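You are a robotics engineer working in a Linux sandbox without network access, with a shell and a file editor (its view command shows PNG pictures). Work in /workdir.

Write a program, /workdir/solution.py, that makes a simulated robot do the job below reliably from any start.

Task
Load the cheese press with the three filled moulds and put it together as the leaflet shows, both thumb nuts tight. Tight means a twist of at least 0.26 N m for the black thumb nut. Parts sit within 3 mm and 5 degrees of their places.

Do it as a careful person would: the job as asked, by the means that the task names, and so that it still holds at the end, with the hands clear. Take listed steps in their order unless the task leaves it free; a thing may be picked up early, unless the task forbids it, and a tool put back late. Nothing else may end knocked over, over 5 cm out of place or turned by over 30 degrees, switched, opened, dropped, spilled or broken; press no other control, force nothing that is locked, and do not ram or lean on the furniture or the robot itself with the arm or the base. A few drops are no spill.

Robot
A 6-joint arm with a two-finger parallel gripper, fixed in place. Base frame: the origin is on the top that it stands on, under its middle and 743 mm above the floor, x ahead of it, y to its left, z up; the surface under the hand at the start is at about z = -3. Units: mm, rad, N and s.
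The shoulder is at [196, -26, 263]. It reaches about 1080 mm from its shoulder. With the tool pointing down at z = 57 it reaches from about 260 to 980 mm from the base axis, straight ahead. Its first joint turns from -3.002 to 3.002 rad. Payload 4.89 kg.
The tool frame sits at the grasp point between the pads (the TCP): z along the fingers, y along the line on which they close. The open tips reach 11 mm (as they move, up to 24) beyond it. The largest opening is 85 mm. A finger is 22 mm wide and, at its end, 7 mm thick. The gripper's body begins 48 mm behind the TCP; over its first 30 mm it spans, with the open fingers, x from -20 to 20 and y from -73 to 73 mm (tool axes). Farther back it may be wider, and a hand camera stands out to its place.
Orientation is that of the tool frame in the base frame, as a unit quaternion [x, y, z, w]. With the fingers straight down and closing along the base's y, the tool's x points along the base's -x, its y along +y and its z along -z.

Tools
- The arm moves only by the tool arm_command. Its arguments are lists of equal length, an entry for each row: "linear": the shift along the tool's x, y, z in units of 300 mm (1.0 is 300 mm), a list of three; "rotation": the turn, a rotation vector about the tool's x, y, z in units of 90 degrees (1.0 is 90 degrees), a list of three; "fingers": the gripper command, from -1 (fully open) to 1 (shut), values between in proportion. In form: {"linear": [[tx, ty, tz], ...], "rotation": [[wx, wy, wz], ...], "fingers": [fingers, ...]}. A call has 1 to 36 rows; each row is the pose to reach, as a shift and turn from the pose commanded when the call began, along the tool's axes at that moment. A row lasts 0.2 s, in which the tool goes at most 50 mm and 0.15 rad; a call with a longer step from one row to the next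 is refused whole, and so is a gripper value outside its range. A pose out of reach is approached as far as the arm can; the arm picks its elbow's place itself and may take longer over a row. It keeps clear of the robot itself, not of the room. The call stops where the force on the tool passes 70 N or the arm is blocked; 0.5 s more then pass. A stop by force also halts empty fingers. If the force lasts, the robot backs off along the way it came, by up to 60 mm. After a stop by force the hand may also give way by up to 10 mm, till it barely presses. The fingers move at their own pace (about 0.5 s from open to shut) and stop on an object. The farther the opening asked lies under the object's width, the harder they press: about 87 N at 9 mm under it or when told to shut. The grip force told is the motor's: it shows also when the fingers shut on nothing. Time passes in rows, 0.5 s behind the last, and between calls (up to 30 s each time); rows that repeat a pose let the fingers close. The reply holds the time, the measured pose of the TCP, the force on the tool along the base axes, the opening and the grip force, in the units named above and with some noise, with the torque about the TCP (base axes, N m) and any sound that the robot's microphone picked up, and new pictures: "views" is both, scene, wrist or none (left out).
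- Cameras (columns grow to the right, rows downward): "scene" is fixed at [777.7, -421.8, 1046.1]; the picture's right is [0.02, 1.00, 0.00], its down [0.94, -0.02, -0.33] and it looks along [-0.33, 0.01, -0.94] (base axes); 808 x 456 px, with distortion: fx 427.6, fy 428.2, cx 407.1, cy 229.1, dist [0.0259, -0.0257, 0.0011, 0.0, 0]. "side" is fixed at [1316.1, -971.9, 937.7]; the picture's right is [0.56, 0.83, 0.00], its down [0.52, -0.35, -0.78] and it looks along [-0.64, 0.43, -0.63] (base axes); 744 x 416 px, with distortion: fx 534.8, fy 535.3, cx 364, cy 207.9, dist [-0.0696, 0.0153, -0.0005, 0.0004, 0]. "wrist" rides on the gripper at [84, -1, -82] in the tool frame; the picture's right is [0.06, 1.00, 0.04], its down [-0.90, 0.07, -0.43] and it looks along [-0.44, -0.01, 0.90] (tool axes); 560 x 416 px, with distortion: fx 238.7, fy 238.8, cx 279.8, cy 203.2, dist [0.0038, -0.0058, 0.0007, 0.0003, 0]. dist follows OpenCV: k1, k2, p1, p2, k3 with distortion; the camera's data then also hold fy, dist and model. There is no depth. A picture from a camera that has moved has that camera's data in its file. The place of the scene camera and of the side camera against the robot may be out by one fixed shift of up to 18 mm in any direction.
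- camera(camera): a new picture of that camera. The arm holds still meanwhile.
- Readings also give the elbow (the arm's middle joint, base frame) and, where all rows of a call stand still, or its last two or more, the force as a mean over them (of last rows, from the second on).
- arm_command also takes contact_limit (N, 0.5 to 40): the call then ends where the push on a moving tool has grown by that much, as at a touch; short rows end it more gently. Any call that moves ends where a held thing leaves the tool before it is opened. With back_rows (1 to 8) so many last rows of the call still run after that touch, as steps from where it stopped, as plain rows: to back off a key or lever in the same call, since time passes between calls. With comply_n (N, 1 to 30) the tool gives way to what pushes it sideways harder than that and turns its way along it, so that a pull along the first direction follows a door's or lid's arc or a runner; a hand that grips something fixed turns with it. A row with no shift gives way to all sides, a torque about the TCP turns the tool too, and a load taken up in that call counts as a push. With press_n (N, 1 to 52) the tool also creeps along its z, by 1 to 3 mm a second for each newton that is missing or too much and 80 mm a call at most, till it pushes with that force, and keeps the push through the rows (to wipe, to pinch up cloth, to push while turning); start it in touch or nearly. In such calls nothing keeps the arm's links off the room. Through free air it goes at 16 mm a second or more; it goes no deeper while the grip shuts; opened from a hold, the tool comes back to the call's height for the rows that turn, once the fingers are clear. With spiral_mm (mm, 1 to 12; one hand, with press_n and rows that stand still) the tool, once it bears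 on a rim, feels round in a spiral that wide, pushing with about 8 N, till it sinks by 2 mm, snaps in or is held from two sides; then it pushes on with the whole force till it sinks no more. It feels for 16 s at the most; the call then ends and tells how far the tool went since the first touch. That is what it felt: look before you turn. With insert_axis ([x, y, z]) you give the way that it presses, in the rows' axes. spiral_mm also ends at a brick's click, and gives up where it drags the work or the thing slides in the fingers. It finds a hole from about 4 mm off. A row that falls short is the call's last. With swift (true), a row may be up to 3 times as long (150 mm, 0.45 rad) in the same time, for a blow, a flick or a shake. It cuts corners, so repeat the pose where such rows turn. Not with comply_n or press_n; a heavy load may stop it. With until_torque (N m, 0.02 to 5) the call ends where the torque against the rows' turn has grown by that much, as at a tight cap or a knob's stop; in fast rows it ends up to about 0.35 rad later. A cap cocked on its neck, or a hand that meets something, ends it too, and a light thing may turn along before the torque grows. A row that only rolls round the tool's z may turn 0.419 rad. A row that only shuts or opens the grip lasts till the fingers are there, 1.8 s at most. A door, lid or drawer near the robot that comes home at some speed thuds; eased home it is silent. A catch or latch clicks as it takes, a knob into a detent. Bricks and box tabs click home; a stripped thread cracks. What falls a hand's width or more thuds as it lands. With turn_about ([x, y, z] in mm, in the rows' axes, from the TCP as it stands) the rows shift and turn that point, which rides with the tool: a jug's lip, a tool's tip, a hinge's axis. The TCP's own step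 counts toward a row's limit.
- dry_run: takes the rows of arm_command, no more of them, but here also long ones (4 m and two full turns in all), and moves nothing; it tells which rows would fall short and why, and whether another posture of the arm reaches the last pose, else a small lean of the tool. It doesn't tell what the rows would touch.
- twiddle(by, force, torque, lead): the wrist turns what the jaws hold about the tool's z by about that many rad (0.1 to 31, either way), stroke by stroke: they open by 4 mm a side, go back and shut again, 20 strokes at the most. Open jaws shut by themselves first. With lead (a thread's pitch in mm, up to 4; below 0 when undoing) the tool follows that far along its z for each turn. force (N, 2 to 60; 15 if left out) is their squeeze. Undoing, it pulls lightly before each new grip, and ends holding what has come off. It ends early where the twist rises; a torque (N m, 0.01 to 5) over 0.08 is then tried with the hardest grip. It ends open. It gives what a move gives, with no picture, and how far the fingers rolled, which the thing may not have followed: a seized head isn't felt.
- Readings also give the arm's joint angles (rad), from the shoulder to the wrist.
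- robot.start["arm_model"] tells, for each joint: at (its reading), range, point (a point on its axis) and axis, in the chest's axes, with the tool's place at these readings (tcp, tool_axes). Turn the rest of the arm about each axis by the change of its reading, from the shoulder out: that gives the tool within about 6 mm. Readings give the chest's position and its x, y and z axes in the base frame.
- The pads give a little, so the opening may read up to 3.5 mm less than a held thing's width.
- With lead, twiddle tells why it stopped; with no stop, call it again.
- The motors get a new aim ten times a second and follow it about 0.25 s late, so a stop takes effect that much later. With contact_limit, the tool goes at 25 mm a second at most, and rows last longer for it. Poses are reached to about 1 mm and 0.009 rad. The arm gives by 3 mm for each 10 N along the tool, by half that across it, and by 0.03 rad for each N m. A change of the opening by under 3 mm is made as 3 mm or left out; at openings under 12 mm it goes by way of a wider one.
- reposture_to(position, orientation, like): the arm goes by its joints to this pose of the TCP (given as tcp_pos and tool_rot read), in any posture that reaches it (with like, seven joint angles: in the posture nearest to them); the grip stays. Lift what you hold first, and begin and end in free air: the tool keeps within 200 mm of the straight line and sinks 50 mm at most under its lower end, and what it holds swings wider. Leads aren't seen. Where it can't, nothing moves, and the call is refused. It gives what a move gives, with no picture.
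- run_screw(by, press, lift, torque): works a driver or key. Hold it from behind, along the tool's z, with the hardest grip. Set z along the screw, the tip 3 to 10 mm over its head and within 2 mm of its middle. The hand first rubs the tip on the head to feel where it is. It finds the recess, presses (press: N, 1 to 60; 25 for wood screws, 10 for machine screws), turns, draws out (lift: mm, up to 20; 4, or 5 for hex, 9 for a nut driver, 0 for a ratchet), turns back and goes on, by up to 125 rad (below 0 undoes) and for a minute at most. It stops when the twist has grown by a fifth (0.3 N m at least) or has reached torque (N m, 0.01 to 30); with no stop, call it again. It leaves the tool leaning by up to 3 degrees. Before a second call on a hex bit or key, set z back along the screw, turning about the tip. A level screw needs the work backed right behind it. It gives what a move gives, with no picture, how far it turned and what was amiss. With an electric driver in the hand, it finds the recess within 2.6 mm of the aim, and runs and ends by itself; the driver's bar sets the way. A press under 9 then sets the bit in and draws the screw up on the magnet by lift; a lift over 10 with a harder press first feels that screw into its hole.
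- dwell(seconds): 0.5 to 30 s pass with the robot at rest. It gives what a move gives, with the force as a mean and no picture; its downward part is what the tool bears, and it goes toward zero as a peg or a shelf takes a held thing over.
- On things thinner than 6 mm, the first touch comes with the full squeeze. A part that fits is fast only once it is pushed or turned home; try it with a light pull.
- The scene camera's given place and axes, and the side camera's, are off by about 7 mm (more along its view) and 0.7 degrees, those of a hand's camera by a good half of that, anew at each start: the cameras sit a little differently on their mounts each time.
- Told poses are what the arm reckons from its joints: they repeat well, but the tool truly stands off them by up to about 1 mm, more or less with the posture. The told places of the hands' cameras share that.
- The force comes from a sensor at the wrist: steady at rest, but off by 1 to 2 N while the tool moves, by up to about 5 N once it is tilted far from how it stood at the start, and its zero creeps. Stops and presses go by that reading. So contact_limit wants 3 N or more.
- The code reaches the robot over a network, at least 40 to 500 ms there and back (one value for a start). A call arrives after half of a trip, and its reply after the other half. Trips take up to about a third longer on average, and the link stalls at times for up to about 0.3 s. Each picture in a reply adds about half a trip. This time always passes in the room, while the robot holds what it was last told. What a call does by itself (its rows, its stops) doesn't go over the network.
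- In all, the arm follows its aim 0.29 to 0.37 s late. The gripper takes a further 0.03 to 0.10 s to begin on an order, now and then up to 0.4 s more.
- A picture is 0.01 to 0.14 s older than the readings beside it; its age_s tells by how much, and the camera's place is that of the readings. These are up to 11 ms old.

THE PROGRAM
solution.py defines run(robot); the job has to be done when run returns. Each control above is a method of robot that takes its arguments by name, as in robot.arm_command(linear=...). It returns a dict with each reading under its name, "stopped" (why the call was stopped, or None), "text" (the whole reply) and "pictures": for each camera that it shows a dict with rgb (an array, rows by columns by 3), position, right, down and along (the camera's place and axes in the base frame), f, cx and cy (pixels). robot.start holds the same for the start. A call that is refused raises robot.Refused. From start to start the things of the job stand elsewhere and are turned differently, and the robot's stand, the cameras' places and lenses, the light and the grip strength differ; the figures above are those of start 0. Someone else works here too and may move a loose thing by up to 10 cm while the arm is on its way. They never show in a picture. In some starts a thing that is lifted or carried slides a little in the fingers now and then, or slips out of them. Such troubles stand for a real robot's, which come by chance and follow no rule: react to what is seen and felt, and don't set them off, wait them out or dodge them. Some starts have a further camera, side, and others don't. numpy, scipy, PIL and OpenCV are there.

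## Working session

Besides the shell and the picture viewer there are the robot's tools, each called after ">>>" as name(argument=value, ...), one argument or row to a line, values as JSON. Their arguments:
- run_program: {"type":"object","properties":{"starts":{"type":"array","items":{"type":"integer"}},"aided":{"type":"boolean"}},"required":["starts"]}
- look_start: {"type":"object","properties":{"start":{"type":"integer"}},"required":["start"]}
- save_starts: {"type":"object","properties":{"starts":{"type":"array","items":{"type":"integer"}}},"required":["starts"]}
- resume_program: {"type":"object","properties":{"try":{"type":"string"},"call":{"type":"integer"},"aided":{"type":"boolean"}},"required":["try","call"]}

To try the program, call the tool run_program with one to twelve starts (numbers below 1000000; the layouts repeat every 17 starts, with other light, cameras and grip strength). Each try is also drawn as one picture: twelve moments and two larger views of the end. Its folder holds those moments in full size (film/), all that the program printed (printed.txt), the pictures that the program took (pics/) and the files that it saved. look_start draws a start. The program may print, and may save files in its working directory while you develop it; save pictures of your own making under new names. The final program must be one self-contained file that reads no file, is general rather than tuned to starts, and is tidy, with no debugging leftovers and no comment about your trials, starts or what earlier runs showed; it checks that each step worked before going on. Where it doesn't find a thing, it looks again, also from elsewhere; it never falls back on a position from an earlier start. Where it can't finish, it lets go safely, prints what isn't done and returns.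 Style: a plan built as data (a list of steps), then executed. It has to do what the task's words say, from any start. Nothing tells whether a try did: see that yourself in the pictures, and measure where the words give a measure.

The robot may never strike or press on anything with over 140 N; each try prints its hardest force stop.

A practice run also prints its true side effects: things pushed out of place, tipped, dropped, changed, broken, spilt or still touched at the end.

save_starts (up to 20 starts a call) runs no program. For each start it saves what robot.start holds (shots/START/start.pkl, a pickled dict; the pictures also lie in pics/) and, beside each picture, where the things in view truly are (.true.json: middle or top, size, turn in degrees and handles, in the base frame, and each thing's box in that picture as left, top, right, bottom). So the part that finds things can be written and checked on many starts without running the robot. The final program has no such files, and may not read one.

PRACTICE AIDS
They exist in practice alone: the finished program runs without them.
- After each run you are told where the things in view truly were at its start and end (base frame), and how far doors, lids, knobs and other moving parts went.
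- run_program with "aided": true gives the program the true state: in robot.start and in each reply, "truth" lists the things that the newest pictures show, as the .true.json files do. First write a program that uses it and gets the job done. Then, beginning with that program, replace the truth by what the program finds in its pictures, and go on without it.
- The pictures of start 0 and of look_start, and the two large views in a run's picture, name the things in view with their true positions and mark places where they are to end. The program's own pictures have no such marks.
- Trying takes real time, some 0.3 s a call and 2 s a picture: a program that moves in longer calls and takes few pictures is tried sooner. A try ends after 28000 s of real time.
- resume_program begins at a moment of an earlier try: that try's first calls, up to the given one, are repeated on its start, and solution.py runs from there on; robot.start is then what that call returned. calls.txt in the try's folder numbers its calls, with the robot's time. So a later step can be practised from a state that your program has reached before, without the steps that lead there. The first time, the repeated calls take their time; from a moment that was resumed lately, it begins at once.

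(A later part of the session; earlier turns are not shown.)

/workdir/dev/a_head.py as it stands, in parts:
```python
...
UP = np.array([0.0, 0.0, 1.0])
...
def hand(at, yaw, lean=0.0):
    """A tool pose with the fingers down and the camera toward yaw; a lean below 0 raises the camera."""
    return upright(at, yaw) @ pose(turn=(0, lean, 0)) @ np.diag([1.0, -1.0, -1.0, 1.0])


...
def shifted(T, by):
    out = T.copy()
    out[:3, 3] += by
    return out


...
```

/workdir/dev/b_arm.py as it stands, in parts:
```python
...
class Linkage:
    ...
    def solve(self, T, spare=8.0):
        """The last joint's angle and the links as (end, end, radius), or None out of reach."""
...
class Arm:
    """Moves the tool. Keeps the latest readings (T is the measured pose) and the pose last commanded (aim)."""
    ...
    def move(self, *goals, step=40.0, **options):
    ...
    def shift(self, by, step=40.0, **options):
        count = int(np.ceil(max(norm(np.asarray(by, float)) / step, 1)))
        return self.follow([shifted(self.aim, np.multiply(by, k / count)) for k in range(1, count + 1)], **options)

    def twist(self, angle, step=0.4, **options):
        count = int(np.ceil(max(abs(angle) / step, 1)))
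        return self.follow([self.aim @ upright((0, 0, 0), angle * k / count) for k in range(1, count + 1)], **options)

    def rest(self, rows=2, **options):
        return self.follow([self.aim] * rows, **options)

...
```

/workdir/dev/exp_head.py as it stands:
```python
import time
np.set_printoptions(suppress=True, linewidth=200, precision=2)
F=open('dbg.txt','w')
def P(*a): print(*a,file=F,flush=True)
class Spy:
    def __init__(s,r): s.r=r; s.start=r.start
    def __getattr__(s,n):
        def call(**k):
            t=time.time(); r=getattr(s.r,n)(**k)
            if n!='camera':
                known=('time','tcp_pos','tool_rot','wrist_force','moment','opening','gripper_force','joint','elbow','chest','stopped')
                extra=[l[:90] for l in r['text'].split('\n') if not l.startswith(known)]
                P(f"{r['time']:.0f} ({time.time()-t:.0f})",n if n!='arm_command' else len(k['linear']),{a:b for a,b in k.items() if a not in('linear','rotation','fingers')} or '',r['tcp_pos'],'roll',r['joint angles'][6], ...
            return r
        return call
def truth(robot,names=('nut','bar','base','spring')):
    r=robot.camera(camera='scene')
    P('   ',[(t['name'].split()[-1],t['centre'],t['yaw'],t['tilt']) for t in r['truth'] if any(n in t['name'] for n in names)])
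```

```bash
cd /workdir && cat $(ls -d runs/* | tail -1)/dbg.txt | cut -c1-420
```

```text
    [('base', [525.0, -297.0, 87.0], -54.0, 0), ('bar', [525.0, -297.0, 114.0], -53.0, 0), ('bar', [524.0, -296.0, 160.0], -54.0, 0), ('spring', [603.0, -402.0, 140.0], 162.0, 0), ('spring', [448.0, -192.0, 140.0], 125.0, 0), ('nut', [602.0, -402.0, 186.0], -124.0, 0), ('nut', [863.0, -114.0, 21.0], -121.0, 0)]
590 (4) 3 {'press_n': 3} [603.5, -401.7, 204.2] roll -1.433 F [-1.3, 1.2, 4.9] M [0.13, 0.03, 0.03] o 38.4 50.1  ['mean force: [-1.22, 1.23, 3.13]']
594 (12) 11 {'press_n': 3, 'until_torque': 0.12} [602.8, -401.9, 203.1] roll 2.857 F [-5.2, 0.5, 4.7] M [0.09, 0.35, 0.07] o 38.4 48.7  
595 (4) 2  [602.7, -401.9, 203.1] roll 2.859 F [-4.4, 0.6, 4.2] M [0.08, 0.36, 0.06] o 38.4 49.4  ['mean force: [-4.48, 0.71, 4.3]']
    [('base', [525.0, -297.0, 87.0], -54.0, 0), ('bar', [525.0, -297.0, 114.0], -53.0, 0), ('bar', [524.0, -296.0, 160.0], -54.0, 0), ('spring', [603.0, -402.0, 140.0], 162.0, 0), ('spring', [448.0, -192.0, 140.0], 125.0, 0), ('nut', [602.0, -402.0, 185.0], -10.0, 0), ('nut', [863.0, -114.0, 21.0], -121.0, 0)]
597 (4) 1  [602.8, -401.9, 203.1] roll 2.861 F [0.4, 0.3, 0.0] M [0.01, 0.03, 0.0] o 48.5 0.1  ['mean force: [0.39, -0.16, -0.16]']
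601 (3) 14  [603.9, -401.6, 203.0] roll -2.651 F [-0.2, 0.0, 0.8] M [0.03, -0.05, -0.02] o 48.5 0.0  
602 (3) 1  [603.4, -402.2, 202.6] roll -2.648 F [-3.0, -0.9, 1.2] M [0.02, 0.04, 0.01] o 38.4 28.7  ['mean force: [-2.2, -0.64, 1.1]']
606 (15) 14 {'press_n': 3, 'until_torque': 0.12} [603.3, -402.1, 201.5] roll 2.857 F [-2.9, -2.4, 0.7] M [0.03, -0.1, 0.03] o 38.4 27.9  
607 (3) 2  [603.3, -402.1, 201.5] roll 2.857 F [-2.7, -2.7, 0.9] M [0.05, -0.09, 0.02] o 38.4 27.7  ['mean force: [-2.72, -2.57, 0.81]']
    [('base', [525.0, -297.0, 87.0], -54.0, 0), ('bar', [525.0, -297.0, 114.0], -53.0, 0), ('bar', [524.0, -296.0, 160.0], -53.0, 0), ('spring', [603.0, -402.0, 140.0], 162.0, 0), ('spring', [448.0, -192.0, 140.0], 125.0, 0), ('nut', [602.0, -402.0, 184.0], 35.0, 0), ('nut', [863.0, -114.0, 21.0], -121.0, 0)]
609 (3) 1  [604.1, -401.7, 200.7] roll 2.854 F [-0.2, -0.1, 0.4] M [0.07, -0.05, 0.01] o 48.5 0.0  ['mean force: [-0.7, -0.93, 0.22]']
613 (3) 14  [603.8, -402.1, 200.7] roll -2.651 F [-0.2, -0.3, -0.4] M [0.08, -0.03, 0.0] o 48.5 0.0  
614 (2) 1  [603.7, -402.2, 201.0] roll -2.649 F [0.0, -0.3, -0.1] M [0.04, 0.0, -0.01] o 38.4 33.9  ['mean force: [-0.13, -0.22, 0.28]']
620 (17) 14 {'press_n': 3, 'until_torque': 0.12} [603.9, -401.9, 199.7] roll 2.855 F [-0.1, -0.2, 2.7] M [0.02, -0.01, 0.02] o 38.4 33.6  
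621 (3) 2  [603.9, -401.9, 199.7] roll 2.857 F [-0.2, -0.3, 2.5] M [0.04, 0.0, 0.03] o 38.4 33.0  ['mean force: [-0.14, -0.29, 2.67]']
    [('base', [525.0, -297.0, 87.0], -53.0, 0), ('bar', [525.0, -296.0, 114.0], -53.0, 0), ('bar', [525.0, -296.0, 160.0], -53.0, 0), ('spring', [604.0, -402.0, 140.0], 162.0, 0), ('spring', [448.0, -192.0, 140.0], 125.0, 0), ('nut', [603.0, -402.0, 183.0], 81.0, 0), ('nut', [863.0, -114.0, 21.0], -121.0, 0)]
623 (2) 1  [603.7, -401.5, 198.4] roll 2.857 F [-0.1, 0.0, 0.5] M [0.03, -0.05, 0.02] o 48.5 0.2  ['mean force: [-0.02, -0.09, 0.92]']
626 (2) 14  [603.8, -401.2, 198.8] roll -2.646 F [0.1, -0.4, 0.1] M [0.09, 0.0, 0.02] o 48.5 0.0  
628 (2) 1  [603.5, -401.3, 198.9] roll -2.644 F [-3.6, 1.7, 0.7] M [0.05, -0.08, 0.0] o 38.4 33.7  ['mean force: [-1.64, 0.14, 0.61]']
634 (17) 14 {'press_n': 3, 'until_torque': 0.12} [603.5, -401.7, 197.9] roll 2.852 F [-3.1, 1.6, 2.1] M [-0.15, 0.11, 0.03] o 38.4 33.3  
636 (3) 2  [603.6, -401.7, 197.9] roll 2.854 F [-2.5, 2.0, 1.9] M [0.02, 0.04, 0.01] o 38.4 33.1  ['mean force: [-2.39, 2.32, 2.02]']
    [('base', [525.0, -297.0, 87.0], -53.0, 0), ('bar', [525.0, -296.0, 114.0], -53.0, 0), ('bar', [525.0, -296.0, 160.0], -53.0, 0), ('spring', [604.0, -402.0, 140.0], 162.0, 0), ('spring', [448.0, -192.0, 140.0], 125.0, 0), ('nut', [603.0, -402.0, 181.0], 126.0, 0), ('nut', [863.0, -114.0, 21.0], -121.0, 0)]
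638 (3) 1  [603.6, -401.6, 197.8] roll 2.855 F [-0.2, -0.1, 0.2] M [0.06, -0.04, 0.04] o 48.5 0.1  ['mean force: [-0.23, -0.26, 0.04]']
641 (2) 14  [604.0, -401.7, 197.0] roll -2.653 F [-0.5, -0.1, -0.1] M [0.07, -0.07, 0.01] o 48.5 0.1  
643 (2) 1  [603.6, -401.7, 197.1] roll -2.651 F [-0.4, -0.6, 0.0] M [0.11, 0.02, 0.03] o 38.4 33.3  ['mean force: [-0.99, -0.34, 0.2]']
647 (10) 14 {'press_n': 3, 'until_torque': 0.12} [603.7, -401.9, 196.2] roll 2.857 F [-0.5, -0.7, 0.8] M [0.09, -0.09, 0.05] o 38.4 33.5  
648 (3) 2  [603.7, -401.9, 196.2] roll 2.855 F [-0.3, -0.5, 0.5] M [0.09, -0.07, 0.0] o 38.4 34.3  ['mean force: [-0.41, -0.5, 0.44]']
    [('base', [525.0, -297.0, 87.0], -53.0, 0), ('bar', [525.0, -296.0, 114.0], -53.0, 0), ('bar', [525.0, -296.0, 160.0], -53.0, 0), ('spring', [604.0, -402.0, 140.0], 162.0, 0), ('spring', [448.0, -192.0, 140.0], 125.0, 0), ('nut', [603.0, -402.0, 180.0], 171.0, 0), ('nut', [863.0, -114.0, 21.0], -121.0, 0)]
650 (2) 1  [603.8, -401.8, 196.1] roll 2.855 F [-0.3, -0.1, 0.4] M [0.07, -0.06, 0.03] o 48.5 0.3  ['mean force: [-0.39, -0.3, 0.36]']
653 (2) 14  [603.8, -401.8, 195.8] roll -2.649 F [-0.6, -0.1, 0.4] M [0.05, -0.1, 0.0] o 48.5 0.1  
655 (2) 1  [603.6, -401.9, 195.9] roll -2.648 F [-0.6, -0.3, 0.4] M [0.04, -0.05, 0.01] o 38.4 33.3  ['mean force: [-0.73, -0.07, 0.71]']
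659 (13) 14 {'press_n': 3, 'until_torque': 0.12} [603.7, -402.0, 194.5] roll 2.85 F [-0.3, 0.0, 0.8] M [-0.01, -0.04, 0.04] o 38.4 33.5  
660 (4) 2  [603.7, -402.0, 194.5] roll 2.85 F [-0.3, 0.3, 0.6] M [-0.01, -0.03, 0.0] o 38.4 34.0  ['mean force: [-0.23, 0.28, 0.58]']
    [('base', [525.0, -297.0, 87.0], -53.0, 0), ('bar', [525.0, -296.0, 114.0], -53.0, 0), ('bar', [525.0, -296.0, 160.0], -53.0, 0), ('spring', [604.0, -402.0, 140.0], 162.0, 0), ('spring', [448.0, -192.0, 140.0], 125.0, 0), ('nut', [603.0, -402.0, 179.0], -144.0, 0), ('nut', [863.0, -114.0, 21.0], -121.0, 0)]
662 (2) 1  [603.7, -402.0, 194.4] roll 2.85 F [-0.1, 0.3, 0.5] M [-0.02, -0.03, 0.01] o 48.5 0.1  ['mean force: [-0.18, 0.29, 0.57]']
665 (2) 14  [604.1, -402.4, 194.0] roll -2.651 F [0.2, 0.1, 0.5] M [-0.01, 0.03, 0.02] o 48.5 0.1  
666 (2) 1  [603.7, -402.4, 194.3] roll -2.646 F [-2.3, -1.2, 1.4] M [0.04, 0.1, 0.01] o 38.4 26.2  ['mean force: [-1.48, -0.78, 1.13]']
671 (13) 14 {'press_n': 3, 'until_torque': 0.12} [603.9, -402.0, 193.4] roll 2.852 F [-0.9, -0.1, 0.9] M [-0.02, -0.09, 0.01] o 38.4 26.8  
672 (3) 2  [603.9, -402.0, 193.4] roll 2.85 F [-0.4, -0.3, 1.0] M [0.0, -0.04, -0.03] o 38.4 26.1  ['mean force: [-0.58, -0.25, 0.92]']
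    [('base', [525.0, -297.0, 87.0], -53.0, 0), ('bar', [525.0, -296.0, 114.0], -53.0, 0), ('bar', [525.0, -296.0, 160.0], -53.0, 0), ('spring', [604.0, -402.0, 140.0], 162.0, 0), ('spring', [448.0, -192.0, 140.0], 125.0, 0), ('nut', [603.0, -402.0, 178.0], -99.0, 0), ('nut', [863.0, -114.0, 21.0], -121.0, 0)]
674 (2) 1  [603.9, -402.0, 193.3] roll 2.85 F [-0.3, 0.3, 0.9] M [-0.01, -0.07, -0.01] o 48.5 0.0  ['mean force: [-0.28, 0.21, 0.91]']
677 (2) 14  [604.1, -401.9, 193.0] roll -2.651 F [-0.4, -0.1, 0.1] M [0.06, -0.08, 0.0] o 48.5 0.1  
678 (2) 1  [603.6, -402.1, 193.4] roll -2.649 F [-2.7, -2.3, 0.5] M [0.03, -0.01, 0.0] o 38.4 33.2  ['mean force: [-1.87, -1.12, 0.77]']
683 (18) 14 {'press_n': 3, 'until_torque': 0.12} [603.7, -402.0, 192.2] roll 2.852 F [-0.4, -0.1, 0.1] M [0.04, 0.01, 0.06] o 38.4 33.7  
685 (4) 2  [603.7, -402.0, 192.2] roll 2.852 F [-0.2, -0.1, 0.1] M [0.03, 0.02, 0.0] o 38.4 32.9  ['mean force: [-0.31, -0.08, 0.04]']
    [('base', [525.0, -297.0, 87.0], -53.0, 0), ('bar', [525.0, -296.0, 116.0], -53.0, 1), ('bar', [525.0, -297.0, 162.0], -53.0, 1), ('spring', [604.0, -402.0, 139.0], 162.0, 1), ('spring', [448.0, -192.0, 144.0], 125.0, 1), ('nut', [603.0, -402.0, 177.0], -53.0, 0), ('nut', [863.0, -114.0, 21.0], -121.0, 0)]
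687 (3) 1  [603.7, -401.9, 192.2] roll 2.852 F [0.3, 0.2, 0.1] M [0.03, 0.03, 0.0] o 48.5 0.1  ['mean force: [0.0, 0.12, -0.02]']
690 (2) 14  [603.9, -401.9, 191.9] roll -2.649 F [0.2, -0.2, 0.5] M [0.06, -0.01, 0.01] o 48.5 0.0  
692 (2) 1  [603.5, -402.1, 192.2] roll -2.648 F [-2.5, -0.9, 1.0] M [0.03, 0.0, -0.01] o 38.4 26.5  ['mean force: [-1.78, -0.64, 0.85]']
698 (22) 14 {'press_n': 3, 'until_torque': 0.12} [603.7, -402.0, 191.1] roll 2.62 F [-1.8, 1.4, 1.3] M [-0.02, -0.03, -0.04] o 37.9 22.7 STOP stopped in row 14: the torque grew by the amount asked; the commanded pose is now the measured one 
699 (5) 2  [603.7, -402.0, 191.1] roll 2.62 F [-2.3, 1.5, 0.7] M [-0.02, -0.09, 0.02] o 37.9 22.8  ['mean force: [-2.01, 1.48, 0.77]']
    [('base', [525.0, -297.0, 87.0], -53.0, 0), ('bar', [525.0, -297.0, 118.0], -53.0, 3), ('bar', [525.0, -297.0, 164.0], -53.0, 3), ('spring', [603.0, -402.0, 138.0], 162.0, 3), ('spring', [448.0, -192.0, 150.0], 125.0, 3), ('nut', [603.0, -402.0, 176.0], 17.0, 0), ('nut', [863.0, -114.0, 21.0], -121.0, 0)]
701 (6) 2  [603.7, -402.0, 191.1] roll 2.663 F [-0.6, 0.6, 0.3] M [-0.02, -0.06, 0.06] o 37.9 22.5  
702 (5) 2  [603.7, -402.0, 191.1] roll 2.663 F [-0.3, 0.1, 0.6] M [0.03, -0.04, 0.05] o 37.9 22.6  ['mean force: [-0.37, 0.04, 0.31]']
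703 (5) 2  [603.6, -402.0, 191.0] roll 2.698 F [-0.3, -0.5, 0.4] M [0.13, -0.02, 0.02] o 37.9 22.4  
705 (5) 2  [603.6, -402.0, 191.0] roll 2.698 F [-0.2, -0.5, 0.5] M [0.12, -0.03, 0.02] o 37.9 22.4  ['mean force: [-0.31, -0.37, 0.41]']
706 (5) 2  [603.6, -402.0, 191.0] roll 2.742 F [-0.1, -0.6, 0.4] M [0.11, -0.04, 0.04] o 37.9 23.0  
707 (4) 2  [603.6, -402.0, 191.0] roll 2.742 F [-0.1, -0.3, 0.3] M [0.06, -0.02, 0.03] o 37.9 23.2  ['mean force: [-0.13, -0.32, 0.47]']
708 (4) 2  [603.6, -402.0, 191.0] roll 2.784 F [-0.3, -0.3, 0.6] M [0.08, -0.04, 0.06] o 37.9 23.1  
710 (4) 2  [603.6, -402.0, 191.0] roll 2.784 F [-0.2, -0.2, 0.7] M [0.05, -0.03, 0.04] o 37.9 23.3  ['mean force: [-0.23, -0.14, 0.59]']
711 (4) 2  [603.7, -402.0, 191.0] roll 2.794 F [-0.4, -0.6, 0.2] M [0.04, -0.02, 1.01] o 37.9 23.1  
712 (5) 2  [603.7, -402.0, 191.0] roll 2.796 F [-0.2, -0.5, 0.0] M [0.01, -0.02, 0.98] o 37.9 22.3  ['mean force: [-0.34, -0.6, 0.06]']
    [('base', [525.0, -297.0, 87.0], -53.0, 0), ('bar', [525.0, -297.0, 118.0], -53.0, 3), ('bar', [525.0, -297.0, 164.0], -53.0, 3), ('spring', [604.0, -402.0, 138.0], 162.0, 3), ('spring', [448.0, -192.0, 150.0], 125.0, 3), ('nut', [603.0, -402.0, 176.0], 7.0, 0), ('nut', [863.0, -114.0, 21.0], -121.0, 0)]
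```

```bash
cd /workdir && cat dev/a_head.py dev/b_arm.py dev/exp_head.py > solution.py; cat >> solution.py <<'E'
def regrip(arm):
    arm.rest(1,opening=48)
    arm.twist(-np.floor((arm.roll+2.9)/(np.pi/4))*np.pi/4)
    arm.rest(1,opening=34)
def run(robot):
    robot=Spy(robot); arm=Arm(robot); arm.fingers=1-(37.6-6)/42.5
    for k in range(6):
        arm.shift(-1.1*UP if k else -0.6*UP)
        ok=arm.twist(2.85-arm.roll,until_torque=0.3)
        if k<5: regrip(arm)
    truth(robot)
    arm.rest(1,opening=50); one=arm.aim
    arm.shift(60*UP)
    t=[t for t in robot.camera(camera='scene')['truth'] if 'nut' in t['name'] and t['centre'][2]<100][0]
    G=min((hand((*t['centre'][:2],38),np.radians(t['yaw']+22.5+45*k)) for k in range(8)),key=lambda T:abs(arm.linkage.solve(T)[0]-2))
    arm.move(shifted(G,220*UP),shifted(G,40*UP))
    t=[t for t in robot.camera(camera='wrist')['truth'] if 'nut' in t['name'] and t['centre'][2]<100][0]; P(t)
    G=min((hand((*t['centre'][:2],38),np.radians(t['yaw']+22.5+45*k)) for k in range(8)),key=lambda T:abs(arm.linkage.solve(T)[0]-2))
    arm.move(shifted(G,40*UP)); arm.move(G,step=5,contact_limit=8); arm.rest(1,opening=33)
    E=min((hand((447.2,-191.7,208),np.radians(15*k)) for k in range(24)),key=lambda T:abs(arm.linkage.solve(T)[0]+2.6))
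    arm.move(shifted(G,220*UP),shifted(E,50*UP),E)
    arm.shift(-15*UP,step=1,contact_limit=5)
    arm.rest(3,press_n=8,spiral_mm=2)
    truth(robot)
    for k in range(12):
        ok=arm.twist(2.85-arm.roll,0.4 if k<5 else 0.1,until_torque=0.3,press_n=2)
        truth(robot)
        if not ok: break
        regrip(arm)
    for k in range(6):
        arm.twist(0.01)
        if abs(arm.moment[2])>0.5: break
    truth(robot)
    arm.rest(1,opening=50); two=arm.aim
    arm.move(shifted(two,50*UP),shifted(one,50*UP),one)
    for k in range(5):
        regrip(arm)
        ok=arm.twist(2.85-arm.roll,0.06,until_torque=0.3,press_n=2)
        truth(robot)
        if not ok: break
    for k in range(6):
        arm.twist(0.01)
        if abs(arm.moment[2])>0.5: break
    truth(robot,('',))
    arm.rest(1,opening=50); arm.shift(60*UP)
E
```

```text
(no output)
```

>>> resume_program(
  try="008_start3",
  call=343,
  aided=true,
)

```text
start 3: the program ran to its end; ended at 1044 s after 161 calls; force stops 1, the hardest at 84 N; side effects: press leaflet is still touched; picture: runs/011_start3/film.png
truly, at the start (base frame, mm): cheese press base middle [524.0, -297.0, 87.0], turned -54.0 degrees; filled cheese mould middle [201.0, -513.0, 35.0], turned 161.0 degrees; blue follower middle [204.0, -577.0, 23.0], turned 73.0 degrees; filled cheese mould middle [275.0, -496.0, 35.0], turned 76.0 degrees; blue follower middle [295.0, -640.0, 19.0], turned -102.0 degrees; filled cheese mould middle [302.0, -392.0, 35.0], turned 28.0 degrees; blue follower middle [430.0, -517.0, 19.0], turned 59.0 degrees; wooden press bar middle [705.0, -123.0, 26.0], turned -50.0 degrees; steel top bar middle [756.0, -81.0, 21.0], turned -50.0 degrees; white drip block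 middle [643.0, -160.0, 17.0], turned -50.0 degrees; red spring middle [758.0, 175.0, 16.0], turned -145.0 degrees; red spring middle [856.0, -57.0, 24.0], turned 158.0 degrees; black thumb nut middle [718.0, 36.0, 21.0], turned -171.0 degrees; black thumb nut middle [862.0, -129.0, 21.0], turned -120.0 degrees; steel curd tray middle [267.0, -486.0, 4.0], turned 38.0 degrees; cheese press leaflet middle [395.0, -4.0, 122.0], turned 52.0 degrees
truly, at the end (base frame, mm): cheese press base middle [295.0, -230.0, 87.0], turned 73.0 degrees; filled cheese mould middle [272.0, -299.0, 50.0], turned 147.0 degrees; blue follower middle [271.0, -299.0, 85.0], turned 108.0 degrees; filled cheese mould middle [316.0, -160.0, 50.0], turned 53.0 degrees; blue follower middle [316.0, -161.0, 85.0], turned 61.0 degrees; filled cheese mould middle [294.0, -229.0, 50.0], turned -178.0 degrees; blue follower middle [294.0, -229.0, 85.0], turned -158.0 degrees; wooden press bar middle [294.0, -230.0, 114.0], turned 73.0 degrees; steel top bar middle [294.0, -230.0, 160.0], turned 73.0 degrees; white drip block middle [294.0, -229.0, 19.0], turned 73.0 degrees; red spring middle [332.0, -105.0, 140.0], turned -77.0 degrees; red spring middle [255.0, -355.0, 140.0], turned -108.0 degrees; black thumb nut middle [333.0, -105.0, 179.0], turned -16.0 degrees; black thumb nut middle [111.0, -111.0, 12.0], turned 153.0 degrees; press parts board middle [765.0, -52.0, 10.0], turned 42.0 degrees; steel curd tray middle [232.0, -556.0, 4.0], turned 44.0 degrees
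```

```bash
cd /workdir && cat $(ls -d runs/* | tail -1)/dbg.txt | grep -v ' o 48.5' | sed -e 's/\.0,/,/g; s/\.0\]/]/g' | cut -c1-330
```

```text
590 (3) 1  [603.5, -401.7, 204.2] roll -1.433 F [-1.2, 1.6, -1.2] M [0.09, -0.01, 0.04] o 38.4 49.5  
593 (10) 11 {'until_torque': 0.3} [602.8, -401.9, 203.3] roll 2.852 F [-4.5, -0.4, -1.7] M [0.03, 0.18, 0.04] o 38.4 49.4  
599 (2) 1  [603.2, -402.1, 204] roll -2.648 F [-3.2, -0.9, 1.3] M [0.03, 0.01, 0] o 38.4 29.3  ['mean force: [-2.5, -0.87, 0.94]']
600 (3) 1  [603.2, -402.1, 204] roll -2.648 F [-3.1, -1.7, 2.3] M [0.04, 0, -0.01] o 38.4 28.6  
604 (12) 14 {'until_torque': 0.3} [603.5, -402.2, 202.8] roll 2.854 F [-3, -2.7, 0.3] M [0.1, 0, 0.05] o 38.4 29.4  
605 (2) 1  [604, -401.5, 202.9] roll 2.855 F [-0.1, -0.3, 0.9] M [0.08, -0.01, 0.02] o 48.7 0.4  ['mean force: [-0.76, -0.77, 0.78]']
609 (3) 14  [604.1, -401.9, 203.2] roll -2.649 F [-0.3, -0.5, 0.2] M [0.13, -0.06, 0.03] o 48.7 0.0  
610 (2) 1  [603.2, -402.3, 203.8] roll -2.649 F [-2.6, -1.4, 0.9] M [0.11, 0.09, 0.03] o 38.4 33.1  ['mean force: [-2.1, -0.94, 0.81]']
611 (2) 1  [603.2, -402.3, 203.8] roll -2.649 F [-2.3, -1.8, 2.2] M [0.1, 0.11, 0.02] o 38.4 33.4  
615 (11) 14 {'until_torque': 0.3} [603.4, -402.2, 202.3] roll 2.855 F [-2.4, -2.7, 0.5] M [0.08, -0.02, 0.04] o 38.4 33.0  
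621 (3) 1  [603.1, -402.3, 202] roll -2.646 F [-3.1, -1.8, 0.7] M [0.02, -0.07, 0] o 38.4 33.5  ['mean force: [-2.31, -0.66, 1.08]']
622 (3) 1  [603.1, -402.3, 202] roll -2.646 F [-3.6, -1, 2.7] M [-0.03, -0.05, 0] o 38.4 34.0  
626 (10) 14 {'until_torque': 0.3} [603.4, -402.2, 200.7] roll 2.85 F [-3.1, -3, 0.5] M [0.13, -0.22, 0.03] o 38.4 33.8  
633 (2) 1  [603.3, -402, 201] roll -2.649 F [-2.7, -2.2, 0.8] M [0.08, -0.05, 0.02] o 38.4 33.7  ['mean force: [-2.37, -1.39, 1]']
634 (2) 1  [603.3, -402, 201] roll -2.649 F [-2.9, -2, 2.7] M [0.11, -0.01, 0.02] o 38.4 33.6  
637 (9) 14 {'until_torque': 0.3} [603.4, -402, 200.1] roll 2.854 F [-3.1, -3.1, 1.2] M [0.1, -0.03, 0.01] o 38.4 33.5  
644 (2) 1  [603.1, -401.8, 199.9] roll -2.646 F [-2.4, -1.8, 0.1] M [0.04, -0.02, 0.01] o 38.4 33.8  ['mean force: [-1.89, -1.13, 0.57]']
645 (2) 1  [603.1, -401.8, 199.9] roll -2.646 F [-2.8, -1.7, 2.2] M [0.08, -0.01, 0.01] o 38.4 33.5  
649 (10) 14 {'until_torque': 0.3} [603.6, -402.2, 198.6] roll 2.852 F [-3.4, -2.3, 0.7] M [0, -0.07, 0.05] o 38.4 33.3  
    [('base', [525, -297, 87], -54, 0), ('bar', [525, -297, 114], -53, 0), ('bar', [524, -296, 160], -53, 0), ('spring', [603, -402, 140], 162, 0), ('spring', [448, -192, 140], 125, 0), ('nut', [602, -402, 179], -143, 0), ('nut', [863, -114, 21], -121, 0)]
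651 (3) 1  [603.5, -402.2, 198.5] roll 2.855 F [-0.4, 0.3, 0.3] M [-0.01, -0.1, 0.01] o 50.4 0.0  ['mean force: [-0.35, 0.19, 0.61]']
652 (1) 2  [604, -401.3, 259.4] roll 2.855 F [-0.2, 0.2, 0] M [0, -0.04, 0] o 50.4 0.0  
657 (2) 16  [864, -115.5, 78] roll 2.194 F [0.2, -0.5, 0.1] M [0.09, 0, 0.02] o 50.4 0.0  
{'name': 'black thumb nut', 'centre': [863, -114, 21], 'size': [39, 39, 28], 'yaw': -121, 'tilt': 0, 'foot_top_z': [7, 35]}
658 (1) 2  [862.4, -112.9, 78.3] roll 2.196 F [0.4, -0.7, 0.7] M [0.14, 0.04, 0] o 50.4 0.0  
661 (2) 10 {'contact_limit': 8} [862.6, -112.8, 38.1] roll 2.196 F [0, -0.2, 0.8] M [0.07, -0.03, 0.01] o 50.4 0.0  
662 (1) 1  [862.4, -112.7, 38.6] roll 2.199 F [-0.2, -0.1, 1.5] M [0.06, -0.08, 0.04] o 38.4 42.8  ['mean force: [-0.37, -0.12, 1.65]']
670 (12) 36  [397, -239.7, 258.7] roll -2.641 F [0.1, 0, 0.2] M [0.03, -0.02, 0.01] o 38.4 42.1  
674 (4) 15 {'contact_limit': 5} [397.3, -239.6, 243.9] roll -2.639 F [0.2, -0.1, 0.9] M [0.04, 0.03, 0.04] o 38.4 42.1  
687 (16) 3 {'press_n': 8, 'spiral_mm': 2} [397.4, -240, 163.6] roll -2.639 F [-0.1, 0.1, 1.1] M [0.04, -0.06, 0.02] o 38.4 42.0  ['mean force: [-0.11, -0.07, 0.72]']
    [('base', [525, -297, 87], -54, 0), ('bar', [525, -297, 114], -53, 0), ('bar', [524, -296, 160], -53, 0), ('spring', [603, -402, 140], 162, 0), ('spring', [448, -192, 140], 125, 0), ('nut', [602, -402, 179], -143, 0), ('nut', [397, -241, 146], 119, 0)]
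692 (5) 14 {'until_torque': 0.3, 'press_n': 2} [397, -239.9, 157.9] roll 2.85 F [-0.3, 0, 0.2] M [0.02, -0.04, 0.03] o 38.4 41.8  
    [('base', [525, -297, 87], -54, 0), ('bar', [525, -297, 114], -53, 0), ('bar', [524, -296, 160], -53, 0), ('spring', [603, -402, 140], 162, 0), ('spring', [448, -192, 140], 125, 0), ('nut', [602, -402, 179], -143, 0), ('nut', [398, -241, 140], 165, 0)]
698 (1) 1  [397.1, -239.7, 157.8] roll -2.648 F [0.6, -0.6, 0.6] M [0.13, 0.07, 0] o 34.3 0.1  ['mean force: [0.65, -0.51, 0.56]']
702 (3) 14 {'until_torque': 0.3, 'press_n': 2} [397.2, -239.9, 152.2] roll 2.848 F [0.1, -0.3, 0.6] M [0.08, -0.02, 0.01] o 34.3 0.2  
    [('base', [525, -297, 87], -54, 0), ('bar', [525, -297, 114], -53, 0), ('bar', [524, -296, 160], -53, 0), ('spring', [603, -402, 140], 162, 0), ('spring', [448, -192, 140], 125, 0), ('nut', [602, -402, 179], -143, 0), ('nut', [400, -171, 18], -39, 90)]
709 (1) 1  [397.1, -239.5, 151.7] roll -2.648 F [-0.2, -0.4, 0.4] M [0.1, -0.06, 0.01] o 34.3 0.0  ['mean force: [0.12, -0.41, 0.26]']
713 (3) 14 {'until_torque': 0.3, 'press_n': 2} [397.2, -239.8, 144.8] roll 2.852 F [-0.1, -0.1, 0.6] M [0.04, -0.04, 0.01] o 34.3 0.1  
    [('base', [525, -297, 87], -54, 0), ('bar', [525, -297, 114], -53, 0), ('bar', [524, -296, 160], -53, 0), ('spring', [603, -402, 140], 162, 0), ('spring', [448, -192, 140], 125, 0), ('nut', [602, -402, 179], -143, 0), ('nut', [400, -171, 18], -39, 90)]
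720 (1) 1  [397.1, -239.6, 144.3] roll -2.648 F [-0.1, -0.2, 0.3] M [0.07, -0.04, 0] o 34.3 0.1  ['mean force: [-0.01, -0.11, 0.37]']
724 (3) 14 {'until_torque': 0.3, 'press_n': 2} [397.2, -240.3, 137] roll 2.848 F [-0.2, -0.3, 0.4] M [0.1, -0.02, 0.03] o 34.3 0.5  
    [('base', [525, -297, 87], -54, 0), ('bar', [525, -297, 114], -53, 0), ('bar', [524, -296, 160], -53, 0), ('spring', [603, -402, 140], 162, 0), ('spring', [448, -192, 140], 125, 0), ('nut', [602, -402, 179], -143, 0), ('nut', [400, -171, 18], -39, 90)]
730 (1) 1  [397.4, -240.2, 137.4] roll -2.648 F [0.1, 0, 1.1] M [0.03, 0.01, 0] o 34.3 0.2  ['mean force: [0.29, -0.06, 1.05]']
734 (3) 14 {'until_torque': 0.3, 'press_n': 2} [396.9, -240.1, 130.2] roll 2.85 F [0.1, -0.2, 0.5] M [0.05, 0, 0.01] o 34.3 0.0  
    [('base', [525, -297, 87], -54, 0), ('bar', [525, -297, 114], -53, 0), ('bar', [524, -296, 160], -53, 0), ('spring', [603, -402, 140], 162, 0), ('spring', [448, -192, 140], 125, 0), ('nut', [602, -402, 179], -143, 0), ('nut', [400, -171, 18], -39, 90)]
736 (2) 1  [396.9, -240.1, 130.2] roll 2.848 F [0.3, 0.1, 0.5] M [0.02, 0.03, 0.03] o 48.0 0.0  ['mean force: [0.1, -0.05, 0.55]']
741 (1) 1  [397, -240.1, 130.6] roll -2.651 F [-0.4, 0.1, 0.9] M [0, -0.06, -0.01] o 34.3 0.1  ['mean force: [-0.32, 0.1, 0.75]']
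749 (6) 36 {'until_torque': 0.3, 'press_n': 2} [396.7, -239.9, 116.1] roll 0.888 F [-0.3, -0.1, 0.9] M [0.03, -0.07, 0.03] o 34.3 0.1  
754 (4) 20 {'until_torque': 0.3, 'press_n': 2} [396.8, -240.1, 117.8] roll 2.85 F [-0.3, 0, 0.2] M [0.03, -0.05, 0.01] o 34.3 0.2  
    [('base', [525, -297, 87], -54, 0), ('bar', [525, -297, 114], -53, 0), ('bar', [525, -296, 160], -54, 0), ('spring', [604, -402, 140], 162, 0), ('spring', [448, -192, 140], 125, 0), ('nut', [602, -402, 179], -143, 0), ('nut', [400, -171, 18], -39, 90)]
756 (4) 1  [396.3, -240.6, 117.7] roll 2.847 F [-2.6, -2.2, -0.1] M [0.16, -0.17, 0.01] o 48.0 0.1  ['mean force: [-2.11, -1.73, 0.01]']
760 (7) 14  [397.4, -240.1, 117.6] roll -2.648 F [0, -0.2, 0] M [0.08, -0.01, 0] o 48.0 0.1  
761 (1) 1  [397.3, -240, 117.6] roll -2.646 F [-0.2, -0.1, 0.2] M [0.08, -0.05, 0.01] o 34.1 0.0  ['mean force: [-0.09, -0.19, 0.23]']
769 (10) 36 {'until_torque': 0.3, 'press_n': 2} [397.1, -240.5, 104.9] roll 0.955 F [-0.2, 0.1, 0.4] M [0.03, -0.04, 0] o 34.1 0.0  
774 (3) 19 {'until_torque': 0.3, 'press_n': 2} [396.9, -239.9, 109.6] roll 2.847 F [0.1, -0.2, 1] M [0.04, 0.01, 0.02] o 34.1 0.1  
    [('base', [525, -296, 87], -54, 0), ('bar', [525, -296, 114], -54, 0), ('bar', [526, -296, 160], -54, 0), ('spring', [603, -402, 140], 161, 0), ('spring', [450, -191, 140], 124, 0), ('nut', [602, -402, 179], -144, 0), ('nut', [400, -170, 18], -38, 90)]
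775 (7) 1  [396.3, -240.2, 109.5] roll 2.845 F [-2.8, -2.4, 0.2] M [0.13, -0.14, 0.01] o 48.0 0.0  ['mean force: [-2.54, -2.27, 0.33]']
779 (8) 14  [396.9, -239.6, 109] roll -2.651 F [0, 0, 0.4] M [0.02, 0.02, 0.01] o 48.0 0.0  
780 (1) 1  [396.9, -239.6, 108.9] roll -2.649 F [0, 0, 0.6] M [0.02, 0.01, 0.02] o 34.3 0.2  ['mean force: [0.04, 0.01, 0.27]']
789 (18) 36 {'until_torque': 0.3, 'press_n': 2} [396.9, -240, 95.4] roll 0.944 F [0.2, -0.1, 0.6] M [0.06, 0, 0.02] o 34.1 0.1  
794 (4) 19 {'until_torque': 0.3, 'press_n': 2} [396.7, -240.1, 101.2] roll 2.847 F [0.1, 0, 0.5] M [0, 0.01, -0.02] o 34.1 0.0  
    [('base', [526, -295, 87], -55, 0), ('bar', [526, -294, 114], -55, 0), ('bar', [527, -295, 160], -55, 0), ('spring', [603, -402, 140], 160, 0), ('spring', [452, -188, 140], 124, 0), ('nut', [602, -402, 179], -144, 0), ('nut', [400, -169, 18], -37, 90)]
796 (4) 1  [396.5, -240.2, 100.9] roll 2.841 F [-3.2, -2.3, -0.1] M [0.17, -0.21, 0.04] o 48.0 0.1  ['mean force: [-2.25, -1.65, 0.09]']
799 (8) 14  [397.2, -239.5, 100.4] roll -2.648 F [0.1, 0.1, 0] M [0.02, 0.01, 0.02] o 48.0 0.2  
800 (1) 1  [397.2, -239.5, 100.4] roll -2.646 F [0.1, 0.1, 0.1] M [0.02, 0, 0.01] o 34.3 0.4  ['mean force: [0.06, 0.02, 0.04]']
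809 (16) 36 {'until_torque': 0.3, 'press_n': 2} [397.2, -239.9, 86.8] roll 0.951 F [-0.3, 0.2, 1] M [-0.01, -0.05, -0.01] o 34.3 0.1  
814 (3) 19 {'until_torque': 0.3, 'press_n': 2} [396.1, -240.1, 86.2] roll 2.841 F [0, -0.1, 0.6] M [0.05, -0.02, 0.01] o 34.1 0.0  
    [('base', [527, -293, 87], -55, 0), ('bar', [528, -293, 114], -55, 0), ('bar', [528, -293, 160], -55, 0), ('spring', [603, -401, 140], 160, 0), ('spring', [454, -186, 140], 123, 0), ('nut', [601, -401, 179], -145, 0), ('nut', [399, -168, 18], -36, 90)]
815 (4) 1  [396, -240.2, 86.1] roll 2.838 F [-1.1, -1, 0.1] M [0.1, -0.09, 0.01] o 48.0 0.0  ['mean force: [-0.81, -0.64, 0.24]']
819 (25) 14  [413.8, -244.2, 98.9] roll -1.859 F [-0.1, -0.1, 0] M [0.05, -0.04, -0.04] o 42.7 0.0 STOP stopped in row 14: the force on the tool passed its limit at 84 N (the readings are from after the stop); the  ['the upper arm leant on something, up to 5 N', 'stops so far: 1, the hardest at 84 N']
820 (1) 1  [414.6, -244.4, 98.9] roll -1.871 F [-0.5, -0.1, -0.3] M [0.03, -0.06, 0.01] o 33.6 0.2  ['mean force: [-0.52, 0.06, -0.27]', 'stops so far: 1, the hardest at 84 N']
828 (6) 36 {'until_torque': 0.3, 'press_n': 2} [415.3, -244, 81.2] roll 1.676 F [-0.3, -0.3, 0.8] M [0.08, -0.05, 0.02] o 33.6 0.1  ['stops so far: 1, the hardest at 84 N']
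831 (3) 12 {'until_torque': 0.3, 'press_n': 2} [413.9, -243.8, 92.4] roll 2.857 F [-0.7, 0.2, -0.2] M [0.02, -0.12, 0.03] o 33.6 0.2  ['stops so far: 1, the hardest at 84 N']
    [('base', [295, -230, 87], 73, 0), ('bar', [294, -230, 114], 73, 0), ('bar', [294, -230, 160], 73, 0), ('spring', [332, -105, 140], -77, 0), ('spring', [255, -355, 140], -108, 0), ('nut', [333, -105, 179], -16, 0), ('nut', [111, -111, 12], 153, 180)]
838 (1) 1  [414, -243.7, 91.9] roll -2.634 F [-0.1, -0.5, -0.1] M [0.12, -0.04, 0.02] o 34.3 0.3  ['mean force: [-0.13, -0.48, 0.06]', 'stops so far: 1, the hardest at 84 N']
846 (6) 36 {'until_torque': 0.3, 'press_n': 2} [414.6, -242.4, 75.6] roll 0.953 F [0.2, -0.1, 0.5] M [0.04, 0, 0.04] o 34.8 0.1  ['stops so far: 1, the hardest at 84 N']
851 (3) 19 {'until_torque': 0.3, 'press_n': 2} [414.4, -244.3, 82.1] roll 2.838 F [-0.3, -0.1, 1.3] M [0.05, -0.05, -0.02] o 34.3 0.0  ['stops so far: 1, the hardest at 84 N']
    [('base', [295, -230, 87], 73, 0), ('bar', [294, -230, 114], 73, 0), ('bar', [294, -230, 160], 73, 0), ('spring', [332, -105, 140], -77, 0), ('spring', [255, -355, 140], -108, 0), ('nut', [333, -105, 179], -16, 0), ('nut', [111, -111, 12], 153, 180)]
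857 (1) 1  [414.9, -243.8, 82.3] roll -2.655 F [0, -0.4, 0.4] M [0.07, -0.01, 0] o 34.3 0.1  ['mean force: [0.17, -0.3, 0.32]', 'stops so far: 1, the hardest at 84 N']
865 (6) 36 {'until_torque': 0.3, 'press_n': 2} [415.4, -242.9, 66.2] roll 0.887 F [-0.7, -0.4, 1] M [0.1, -0.1, 0] o 34.3 0.1  ['stops so far: 1, the hardest at 84 N']
870 (4) 20 {'until_torque': 0.3, 'press_n': 2} [415.3, -243.8, 71] roll 2.848 F [-0.2, -0.3, 0.4] M [0.07, 0, 0.03] o 34.3 0.1  ['stops so far: 1, the hardest at 84 N']
    [('base', [295, -230, 87], 73, 0), ('bar', [294, -230, 114], 73, 0), ('bar', [294, -230, 160], 73, 0), ('spring', [332, -105, 140], -77, 0), ('spring', [255, -355, 140], -108, 0), ('nut', [333, -105, 179], -16, 0), ('nut', [111, -111, 12], 153, 180)]
877 (1) 1  [415.4, -243.7, 70.6] roll -2.646 F [-0.4, -0.1, 0.3] M [0.07, -0.08, 0.01] o 34.3 0.1  ['mean force: [-0.5, -0.16, 0.34]', 'stops so far: 1, the hardest at 84 N']
878 (1) 1  [415.5, -243.7, 70.6] roll -2.637 F [-0.3, -0.3, 0] M [0.11, -0.07, 0.02] o 34.3 0.1  ['stops so far: 1, the hardest at 84 N']
879 (1) 1  [415.4, -243.7, 70.6] roll -2.628 F [-0.1, -0.1, 0] M [0.06, -0.03, 0.02] o 34.3 0.1  ['stops so far: 1, the hardest at 84 N']
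880 (1) 1  [415.4, -243.7, 70.6] roll -2.62 F [0.3, -0.6, 0.1] M [0.12, 0.02, 0.02] o 34.3 0.0  ['stops so far: 1, the hardest at 84 N']
881 (1) 1  [415.5, -243.7, 70.5] roll -2.609 F [0.1, -0.7, 0.3] M [0.13, 0, 0.01] o 34.3 0.1  ['stops so far: 1, the hardest at 84 N']
882 (1) 1  [415.5, -243.7, 70.5] roll -2.601 F [-0.1, -0.6, 0] M [0.12, -0.01, 0.02] o 34.8 0.1  ['stops so far: 1, the hardest at 84 N']
883 (1) 1  [415.5, -243.7, 70.5] roll -2.594 F [0, -0.5, -0.3] M [0.12, -0.01, 0.01] o 34.8 0.2  ['stops so far: 1, the hardest at 84 N']
    [('base', [295, -230, 87], 73, 0), ('bar', [294, -230, 114], 73, 0), ('bar', [294, -230, 160], 73, 0), ('spring', [332, -105, 140], -77, 0), ('spring', [255, -355, 140], -108, 0), ('nut', [333, -105, 179], -16, 0), ('nut', [111, -111, 12], 153, 180)]
885 (1) 1  [415.4, -244, 70.6] roll -2.585 F [-0.6, -0.4, -0.1] M [0.11, -0.1, -0.01] o 50.4 0.1  ['mean force: [-0.33, -0.38, 0]', 'stops so far: 1, the hardest at 84 N']
893 (7) 36  [579.5, -381.8, 230.9] roll 2.157 F [-0.2, 0.1, -0.2] M [0.01, -0.06, 0] o 50.4 0.0  ['stops so far: 1, the hardest at 84 N']
896 (2) 8  [603.3, -401.3, 197.9] roll 2.847 F [-0.4, 0.2, 0.9] M [0.03, -0.07, 0.02] o 50.4 0.0  ['stops so far: 1, the hardest at 84 N']
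897 (1) 1  [603.3, -401.3, 197.9] roll 2.847 F [-0.4, 0, 0.9] M [0.04, -0.09, 0.01] o 47.5 0.2  ['mean force: [-0.55, 0.13, 0.78]', 'stops so far: 1, the hardest at 84 N']
901 (3) 14  [603.5, -401.2, 197.9] roll -2.658 F [-0.7, 0.4, 0.3] M [0.01, -0.13, 0] o 47.5 0.0  ['stops so far: 1, the hardest at 84 N']
902 (1) 1  [603.5, -401.2, 197.8] roll -2.655 F [-0.7, 0.4, 0.1] M [0, -0.13, 0] o 34.3 0.1  ['mean force: [-0.57, 0.31, 0.12]', 'stops so far: 1, the hardest at 84 N']
910 (7) 36 {'until_torque': 0.3, 'press_n': 2} [603.7, -401.3, 182] roll -0.497 F [-0.2, 0.3, 0.8] M [-0.01, -0.04, 0.03] o 34.8 0.4  ['stops so far: 1, the hardest at 84 N']
918 (7) 36 {'until_torque': 0.3, 'press_n': 2} [603.1, -401.9, 177.5] roll 1.655 F [-0.2, 0, 1] M [0.04, -0.03, 0.03] o 34.3 0.1  ['stops so far: 1, the hardest at 84 N']
923 (4) 20 {'until_torque': 0.3, 'press_n': 2} [604, -400.9, 181] roll 2.859 F [-0.3, 0, 0.5] M [0.03, -0.09, 0.03] o 34.3 0.0  ['stops so far: 1, the hardest at 84 N']
    [('base', [295, -230, 87], 73, 0), ('bar', [294, -230, 114], 73, 0), ('bar', [294, -230, 160], 73, 0), ('spring', [332, -105, 140], -77, 0), ('spring', [255, -355, 140], -108, 0), ('nut', [333, -105, 179], -16, 0), ('nut', [111, -111, 12], 153, 180)]
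925 (1) 1  [604, -400.9, 181.1] roll 2.857 F [-0.4, 0, 0.3] M [0.04, -0.1, 0.02] o 48.7 0.4  ['mean force: [-0.26, 0.03, 0.38]', 'stops so far: 1, the hardest at 84 N']
930 (1) 1  [604, -401, 180.8] roll -2.639 F [-0.5, -0.2, 0.4] M [0.04, -0.08, 0.01] o 33.6 0.0  ['mean force: [-0.62, -0.19, 0.5]', 'stops so far: 1, the hardest at 84 N']
938 (7) 36 {'until_torque': 0.3, 'press_n': 2} [604.1, -400.9, 165.4] roll -0.49 F [-0.8, 0.2, 0.5] M [0.01, -0.13, 0.02] o 33.6 0.1  ['stops so far: 1, the hardest at 84 N']
946 (7) 36 {'until_torque': 0.3, 'press_n': 2} [604.4, -401.1, 156.9] roll 1.655 F [-0.8, -0.3, 0.6] M [0.09, -0.13, -0.02] o 33.6 0.2  ['stops so far: 1, the hardest at 84 N']
951 (4) 20 {'until_torque': 0.3, 'press_n': 2} [603.9, -400.6, 171.3] roll 2.852 F [-0.1, -0.2, 0.2] M [0.07, -0.05, 0.03] o 33.6 0.1  ['stops so far: 1, the hardest at 84 N']
    [('base', [295, -230, 87], 73, 0), ('bar', [294, -230, 114], 73, 0), ('bar', [294, -230, 160], 73, 0), ('spring', [332, -105, 140], -77, 0), ('spring', [255, -355, 140], -108, 0), ('nut', [333, -105, 179], -16, 0), ('nut', [111, -111, 12], 153, 180)]
956 (3) 14  [603.9, -400.7, 171] roll -2.651 F [-0.6, -0.1, 0.5] M [0.07, -0.09, 0.02] o 48.7 0.1  ['stops so far: 1, the hardest at 84 N']
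958 (1) 1  [603.9, -400.7, 170.9] roll -2.648 F [-0.6, -0.2, 0.3] M [0.09, -0.09, 0.02] o 33.6 0.1  ['mean force: [-0.54, -0.2, 0.39]', 'stops so far: 1, the hardest at 84 N']
966 (7) 36 {'until_torque': 0.3, 'press_n': 2} [604.4, -400.8, 155.8] roll -0.492 F [0.3, 0.3, 0.8] M [-0.02, 0.03, 0.02] o 33.6 0.3  ['stops so far: 1, the hardest at 84 N']
974 (7) 36 {'until_torque': 0.3, 'press_n': 2} [603.5, -400.8, 150.3] roll 1.648 F [0, -0.3, 1.1] M [0.08, 0, -0.01] o 33.6 0.0  ['stops so far: 1, the hardest at 84 N']
979 (4) 20 {'until_torque': 0.3, 'press_n': 2} [604.1, -399.8, 156.3] roll 2.857 F [-0.4, -0.4, 0.9] M [0.11, -0.1, 0] o 33.6 0.1  ['stops so far: 1, the hardest at 84 N']
    [('base', [295, -230, 87], 73, 0), ('bar', [294, -230, 114], 73, 0), ('bar', [294, -230, 160], 73, 0), ('spring', [332, -105, 140], -77, 0), ('spring', [255, -355, 140], -108, 0), ('nut', [333, -105, 179], -16, 0), ('nut', [111, -111, 12], 153, 180)]
984 (3) 14  [604.1, -400, 156.2] roll -2.642 F [-0.4, 0.3, 0.4] M [-0.01, -0.09, 0] o 48.7 0.1  ['stops so far: 1, the hardest at 84 N']
985 (1) 1  [604.1, -400.1, 156.2] roll -2.639 F [-0.5, 0.5, 0.4] M [-0.04, -0.09, -0.01] o 33.6 0.4  ['mean force: [-0.45, 0.47, 0.49]', 'stops so far: 1, the hardest at 84 N']
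993 (7) 36 {'until_torque': 0.3, 'press_n': 2} [604.5, -400.7, 141.9] roll -0.492 F [0, 0.3, 0.7] M [-0.02, -0.01, 0.02] o 33.6 0.0  ['stops so far: 1, the hardest at 84 N']
1001 (7) 36 {'until_torque': 0.3, 'press_n': 2} [603.7, -399.2, 140.4] roll 1.658 F [-0.4, -0.2, 1] M [0.06, -0.08, 0.01] o 33.6 0.0  ['stops so far: 1, the hardest at 84 N']
1006 (4) 20 {'until_torque': 0.3, 'press_n': 2} [604.2, -399.6, 140] roll 2.847 F [-0.3, -0.1, 0.7] M [0.04, -0.04, -0.01] o 33.6 0.0  ['stops so far: 1, the hardest at 84 N']
    [('base', [295, -230, 87], 73, 0), ('bar', [294, -230, 114], 73, 0), ('bar', [294, -230, 160], 73, 0), ('spring', [332, -105, 140], -77, 0), ('spring', [255, -355, 140], -108, 0), ('nut', [333, -105, 179], -16, 0), ('nut', [111, -111, 12], 153, 180)]
1008 (1) 1  [604.3, -399.7, 140.1] roll 2.847 F [-0.3, -0.1, 0.8] M [0.05, -0.03, 0.02] o 48.7 0.1  ['mean force: [-0.23, -0.06, 0.77]', 'stops so far: 1, the hardest at 84 N']
1012 (3) 14  [604.5, -399.8, 140.3] roll -2.651 F [-0.4, -0.2, 1.2] M [0.06, -0.06, 0.01] o 48.7 0.0  ['stops so far: 1, the hardest at 84 N']
1013 (1) 1  [604.6, -399.9, 140.4] roll -2.653 F [-0.2, 0, 1.2] M [0.03, -0.04, 0] o 33.6 0.1  ['mean force: [-0.41, -0.19, 1.22]', 'stops so far: 1, the hardest at 84 N']
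1021 (6) 36 {'until_torque': 0.3, 'press_n': 2} [604.5, -399.6, 127.3] roll -0.499 F [-0.4, 0, 1] M [0.06, -0.08, -0.01] o 33.6 0.1  ['stops so far: 1, the hardest at 84 N']
1029 (7) 36 {'until_torque': 0.3, 'press_n': 2} [603.9, -399, 120.7] roll 1.663 F [-0.1, 0.1, 0.7] M [0.03, -0.01, 0.01] o 33.6 0.0  ['stops so far: 1, the hardest at 84 N']
1034 (4) 20 {'until_torque': 0.3, 'press_n': 2} [604.7, -399.6, 130] roll 2.855 F [0.1, 0.2, 0.8] M [0, 0, 0.01] o 33.6 0.0  ['stops so far: 1, the hardest at 84 N']
    [('base', [295, -230, 87], 73, 0), ('bar', [294, -230, 114], 73, 0), ('bar', [294, -230, 160], 73, 0), ('spring', [332, -105, 140], -77, 0), ('spring', [255, -355, 140], -108, 0), ('nut', [333, -105, 179], -16, 0), ('nut', [111, -111, 12], 153, 180)]
1036 (1) 1  [604.8, -399.6, 129.9] roll 2.862 F [0.1, -0.1, 0.9] M [0.04, 0.04, -0.01] o 33.6 0.0  ['stops so far: 1, the hardest at 84 N']
1037 (1) 1  [604.8, -399.6, 129.9] roll 2.871 F [-0.1, -0.1, 0.9] M [0.05, 0, 0.02] o 33.6 0.4  ['stops so far: 1, the hardest at 84 N']
1038 (1) 1  [604.8, -399.6, 129.8] roll 2.88 F [-0.1, -0.2, 0.8] M [0.08, 0, 0.02] o 33.6 0.0  ['stops so far: 1, the hardest at 84 N']
1039 (1) 1  [604.8, -399.6, 129.8] roll 2.889 F [0, -0.1, 1] M [0.06, 0, 0.02] o 33.6 0.1  ['stops so far: 1, the hardest at 84 N']
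1040 (1) 1  [604.8, -399.5, 129.8] roll 2.897 F [-0.2, 0, 0.9] M [0.03, -0.02, 0.02] o 33.6 0.0  ['stops so far: 1, the hardest at 84 N']
1041 (1) 1  [604.7, -399.5, 129.7] roll 2.913 F [-0.5, 0.2, 0.9] M [0.01, -0.08, 0.01] o 33.6 0.3  ['stops so far: 1, the hardest at 84 N']
    [('base', [295, -230, 87], 73, 0), ('mould', [272, -299, 50], 147, 0), ('follower', [271, -299, 85], 108, 0), ('mould', [316, -160, 50], 53, 0), ('follower', [316, -161, 85], 61, 0), ('mould', [294, -229, 50], -178, 0), ('follower', [294, -229, 85], -158, 0), ('bar', [294, -230, 114], 73, 0), ('bar', [294, -230, 160], 73, 0)
1043 (1) 1  [604.7, -399.5, 130.7] roll 2.913 F [-0.8, 0.3, 0.8] M [-0.02, -0.11, 0] o 50.4 0.3  ['mean force: [-0.6, 0.26, 0.8]', 'stops so far: 1, the hardest at 84 N']
1044 (1) 2  [605.3, -399.9, 190.7] roll 2.913 F [-0.3, 0, 0.4] M [0.02, -0.06, -0.02] o 50.4 0.0  ['stops so far: 1, the hardest at 84 N']
```

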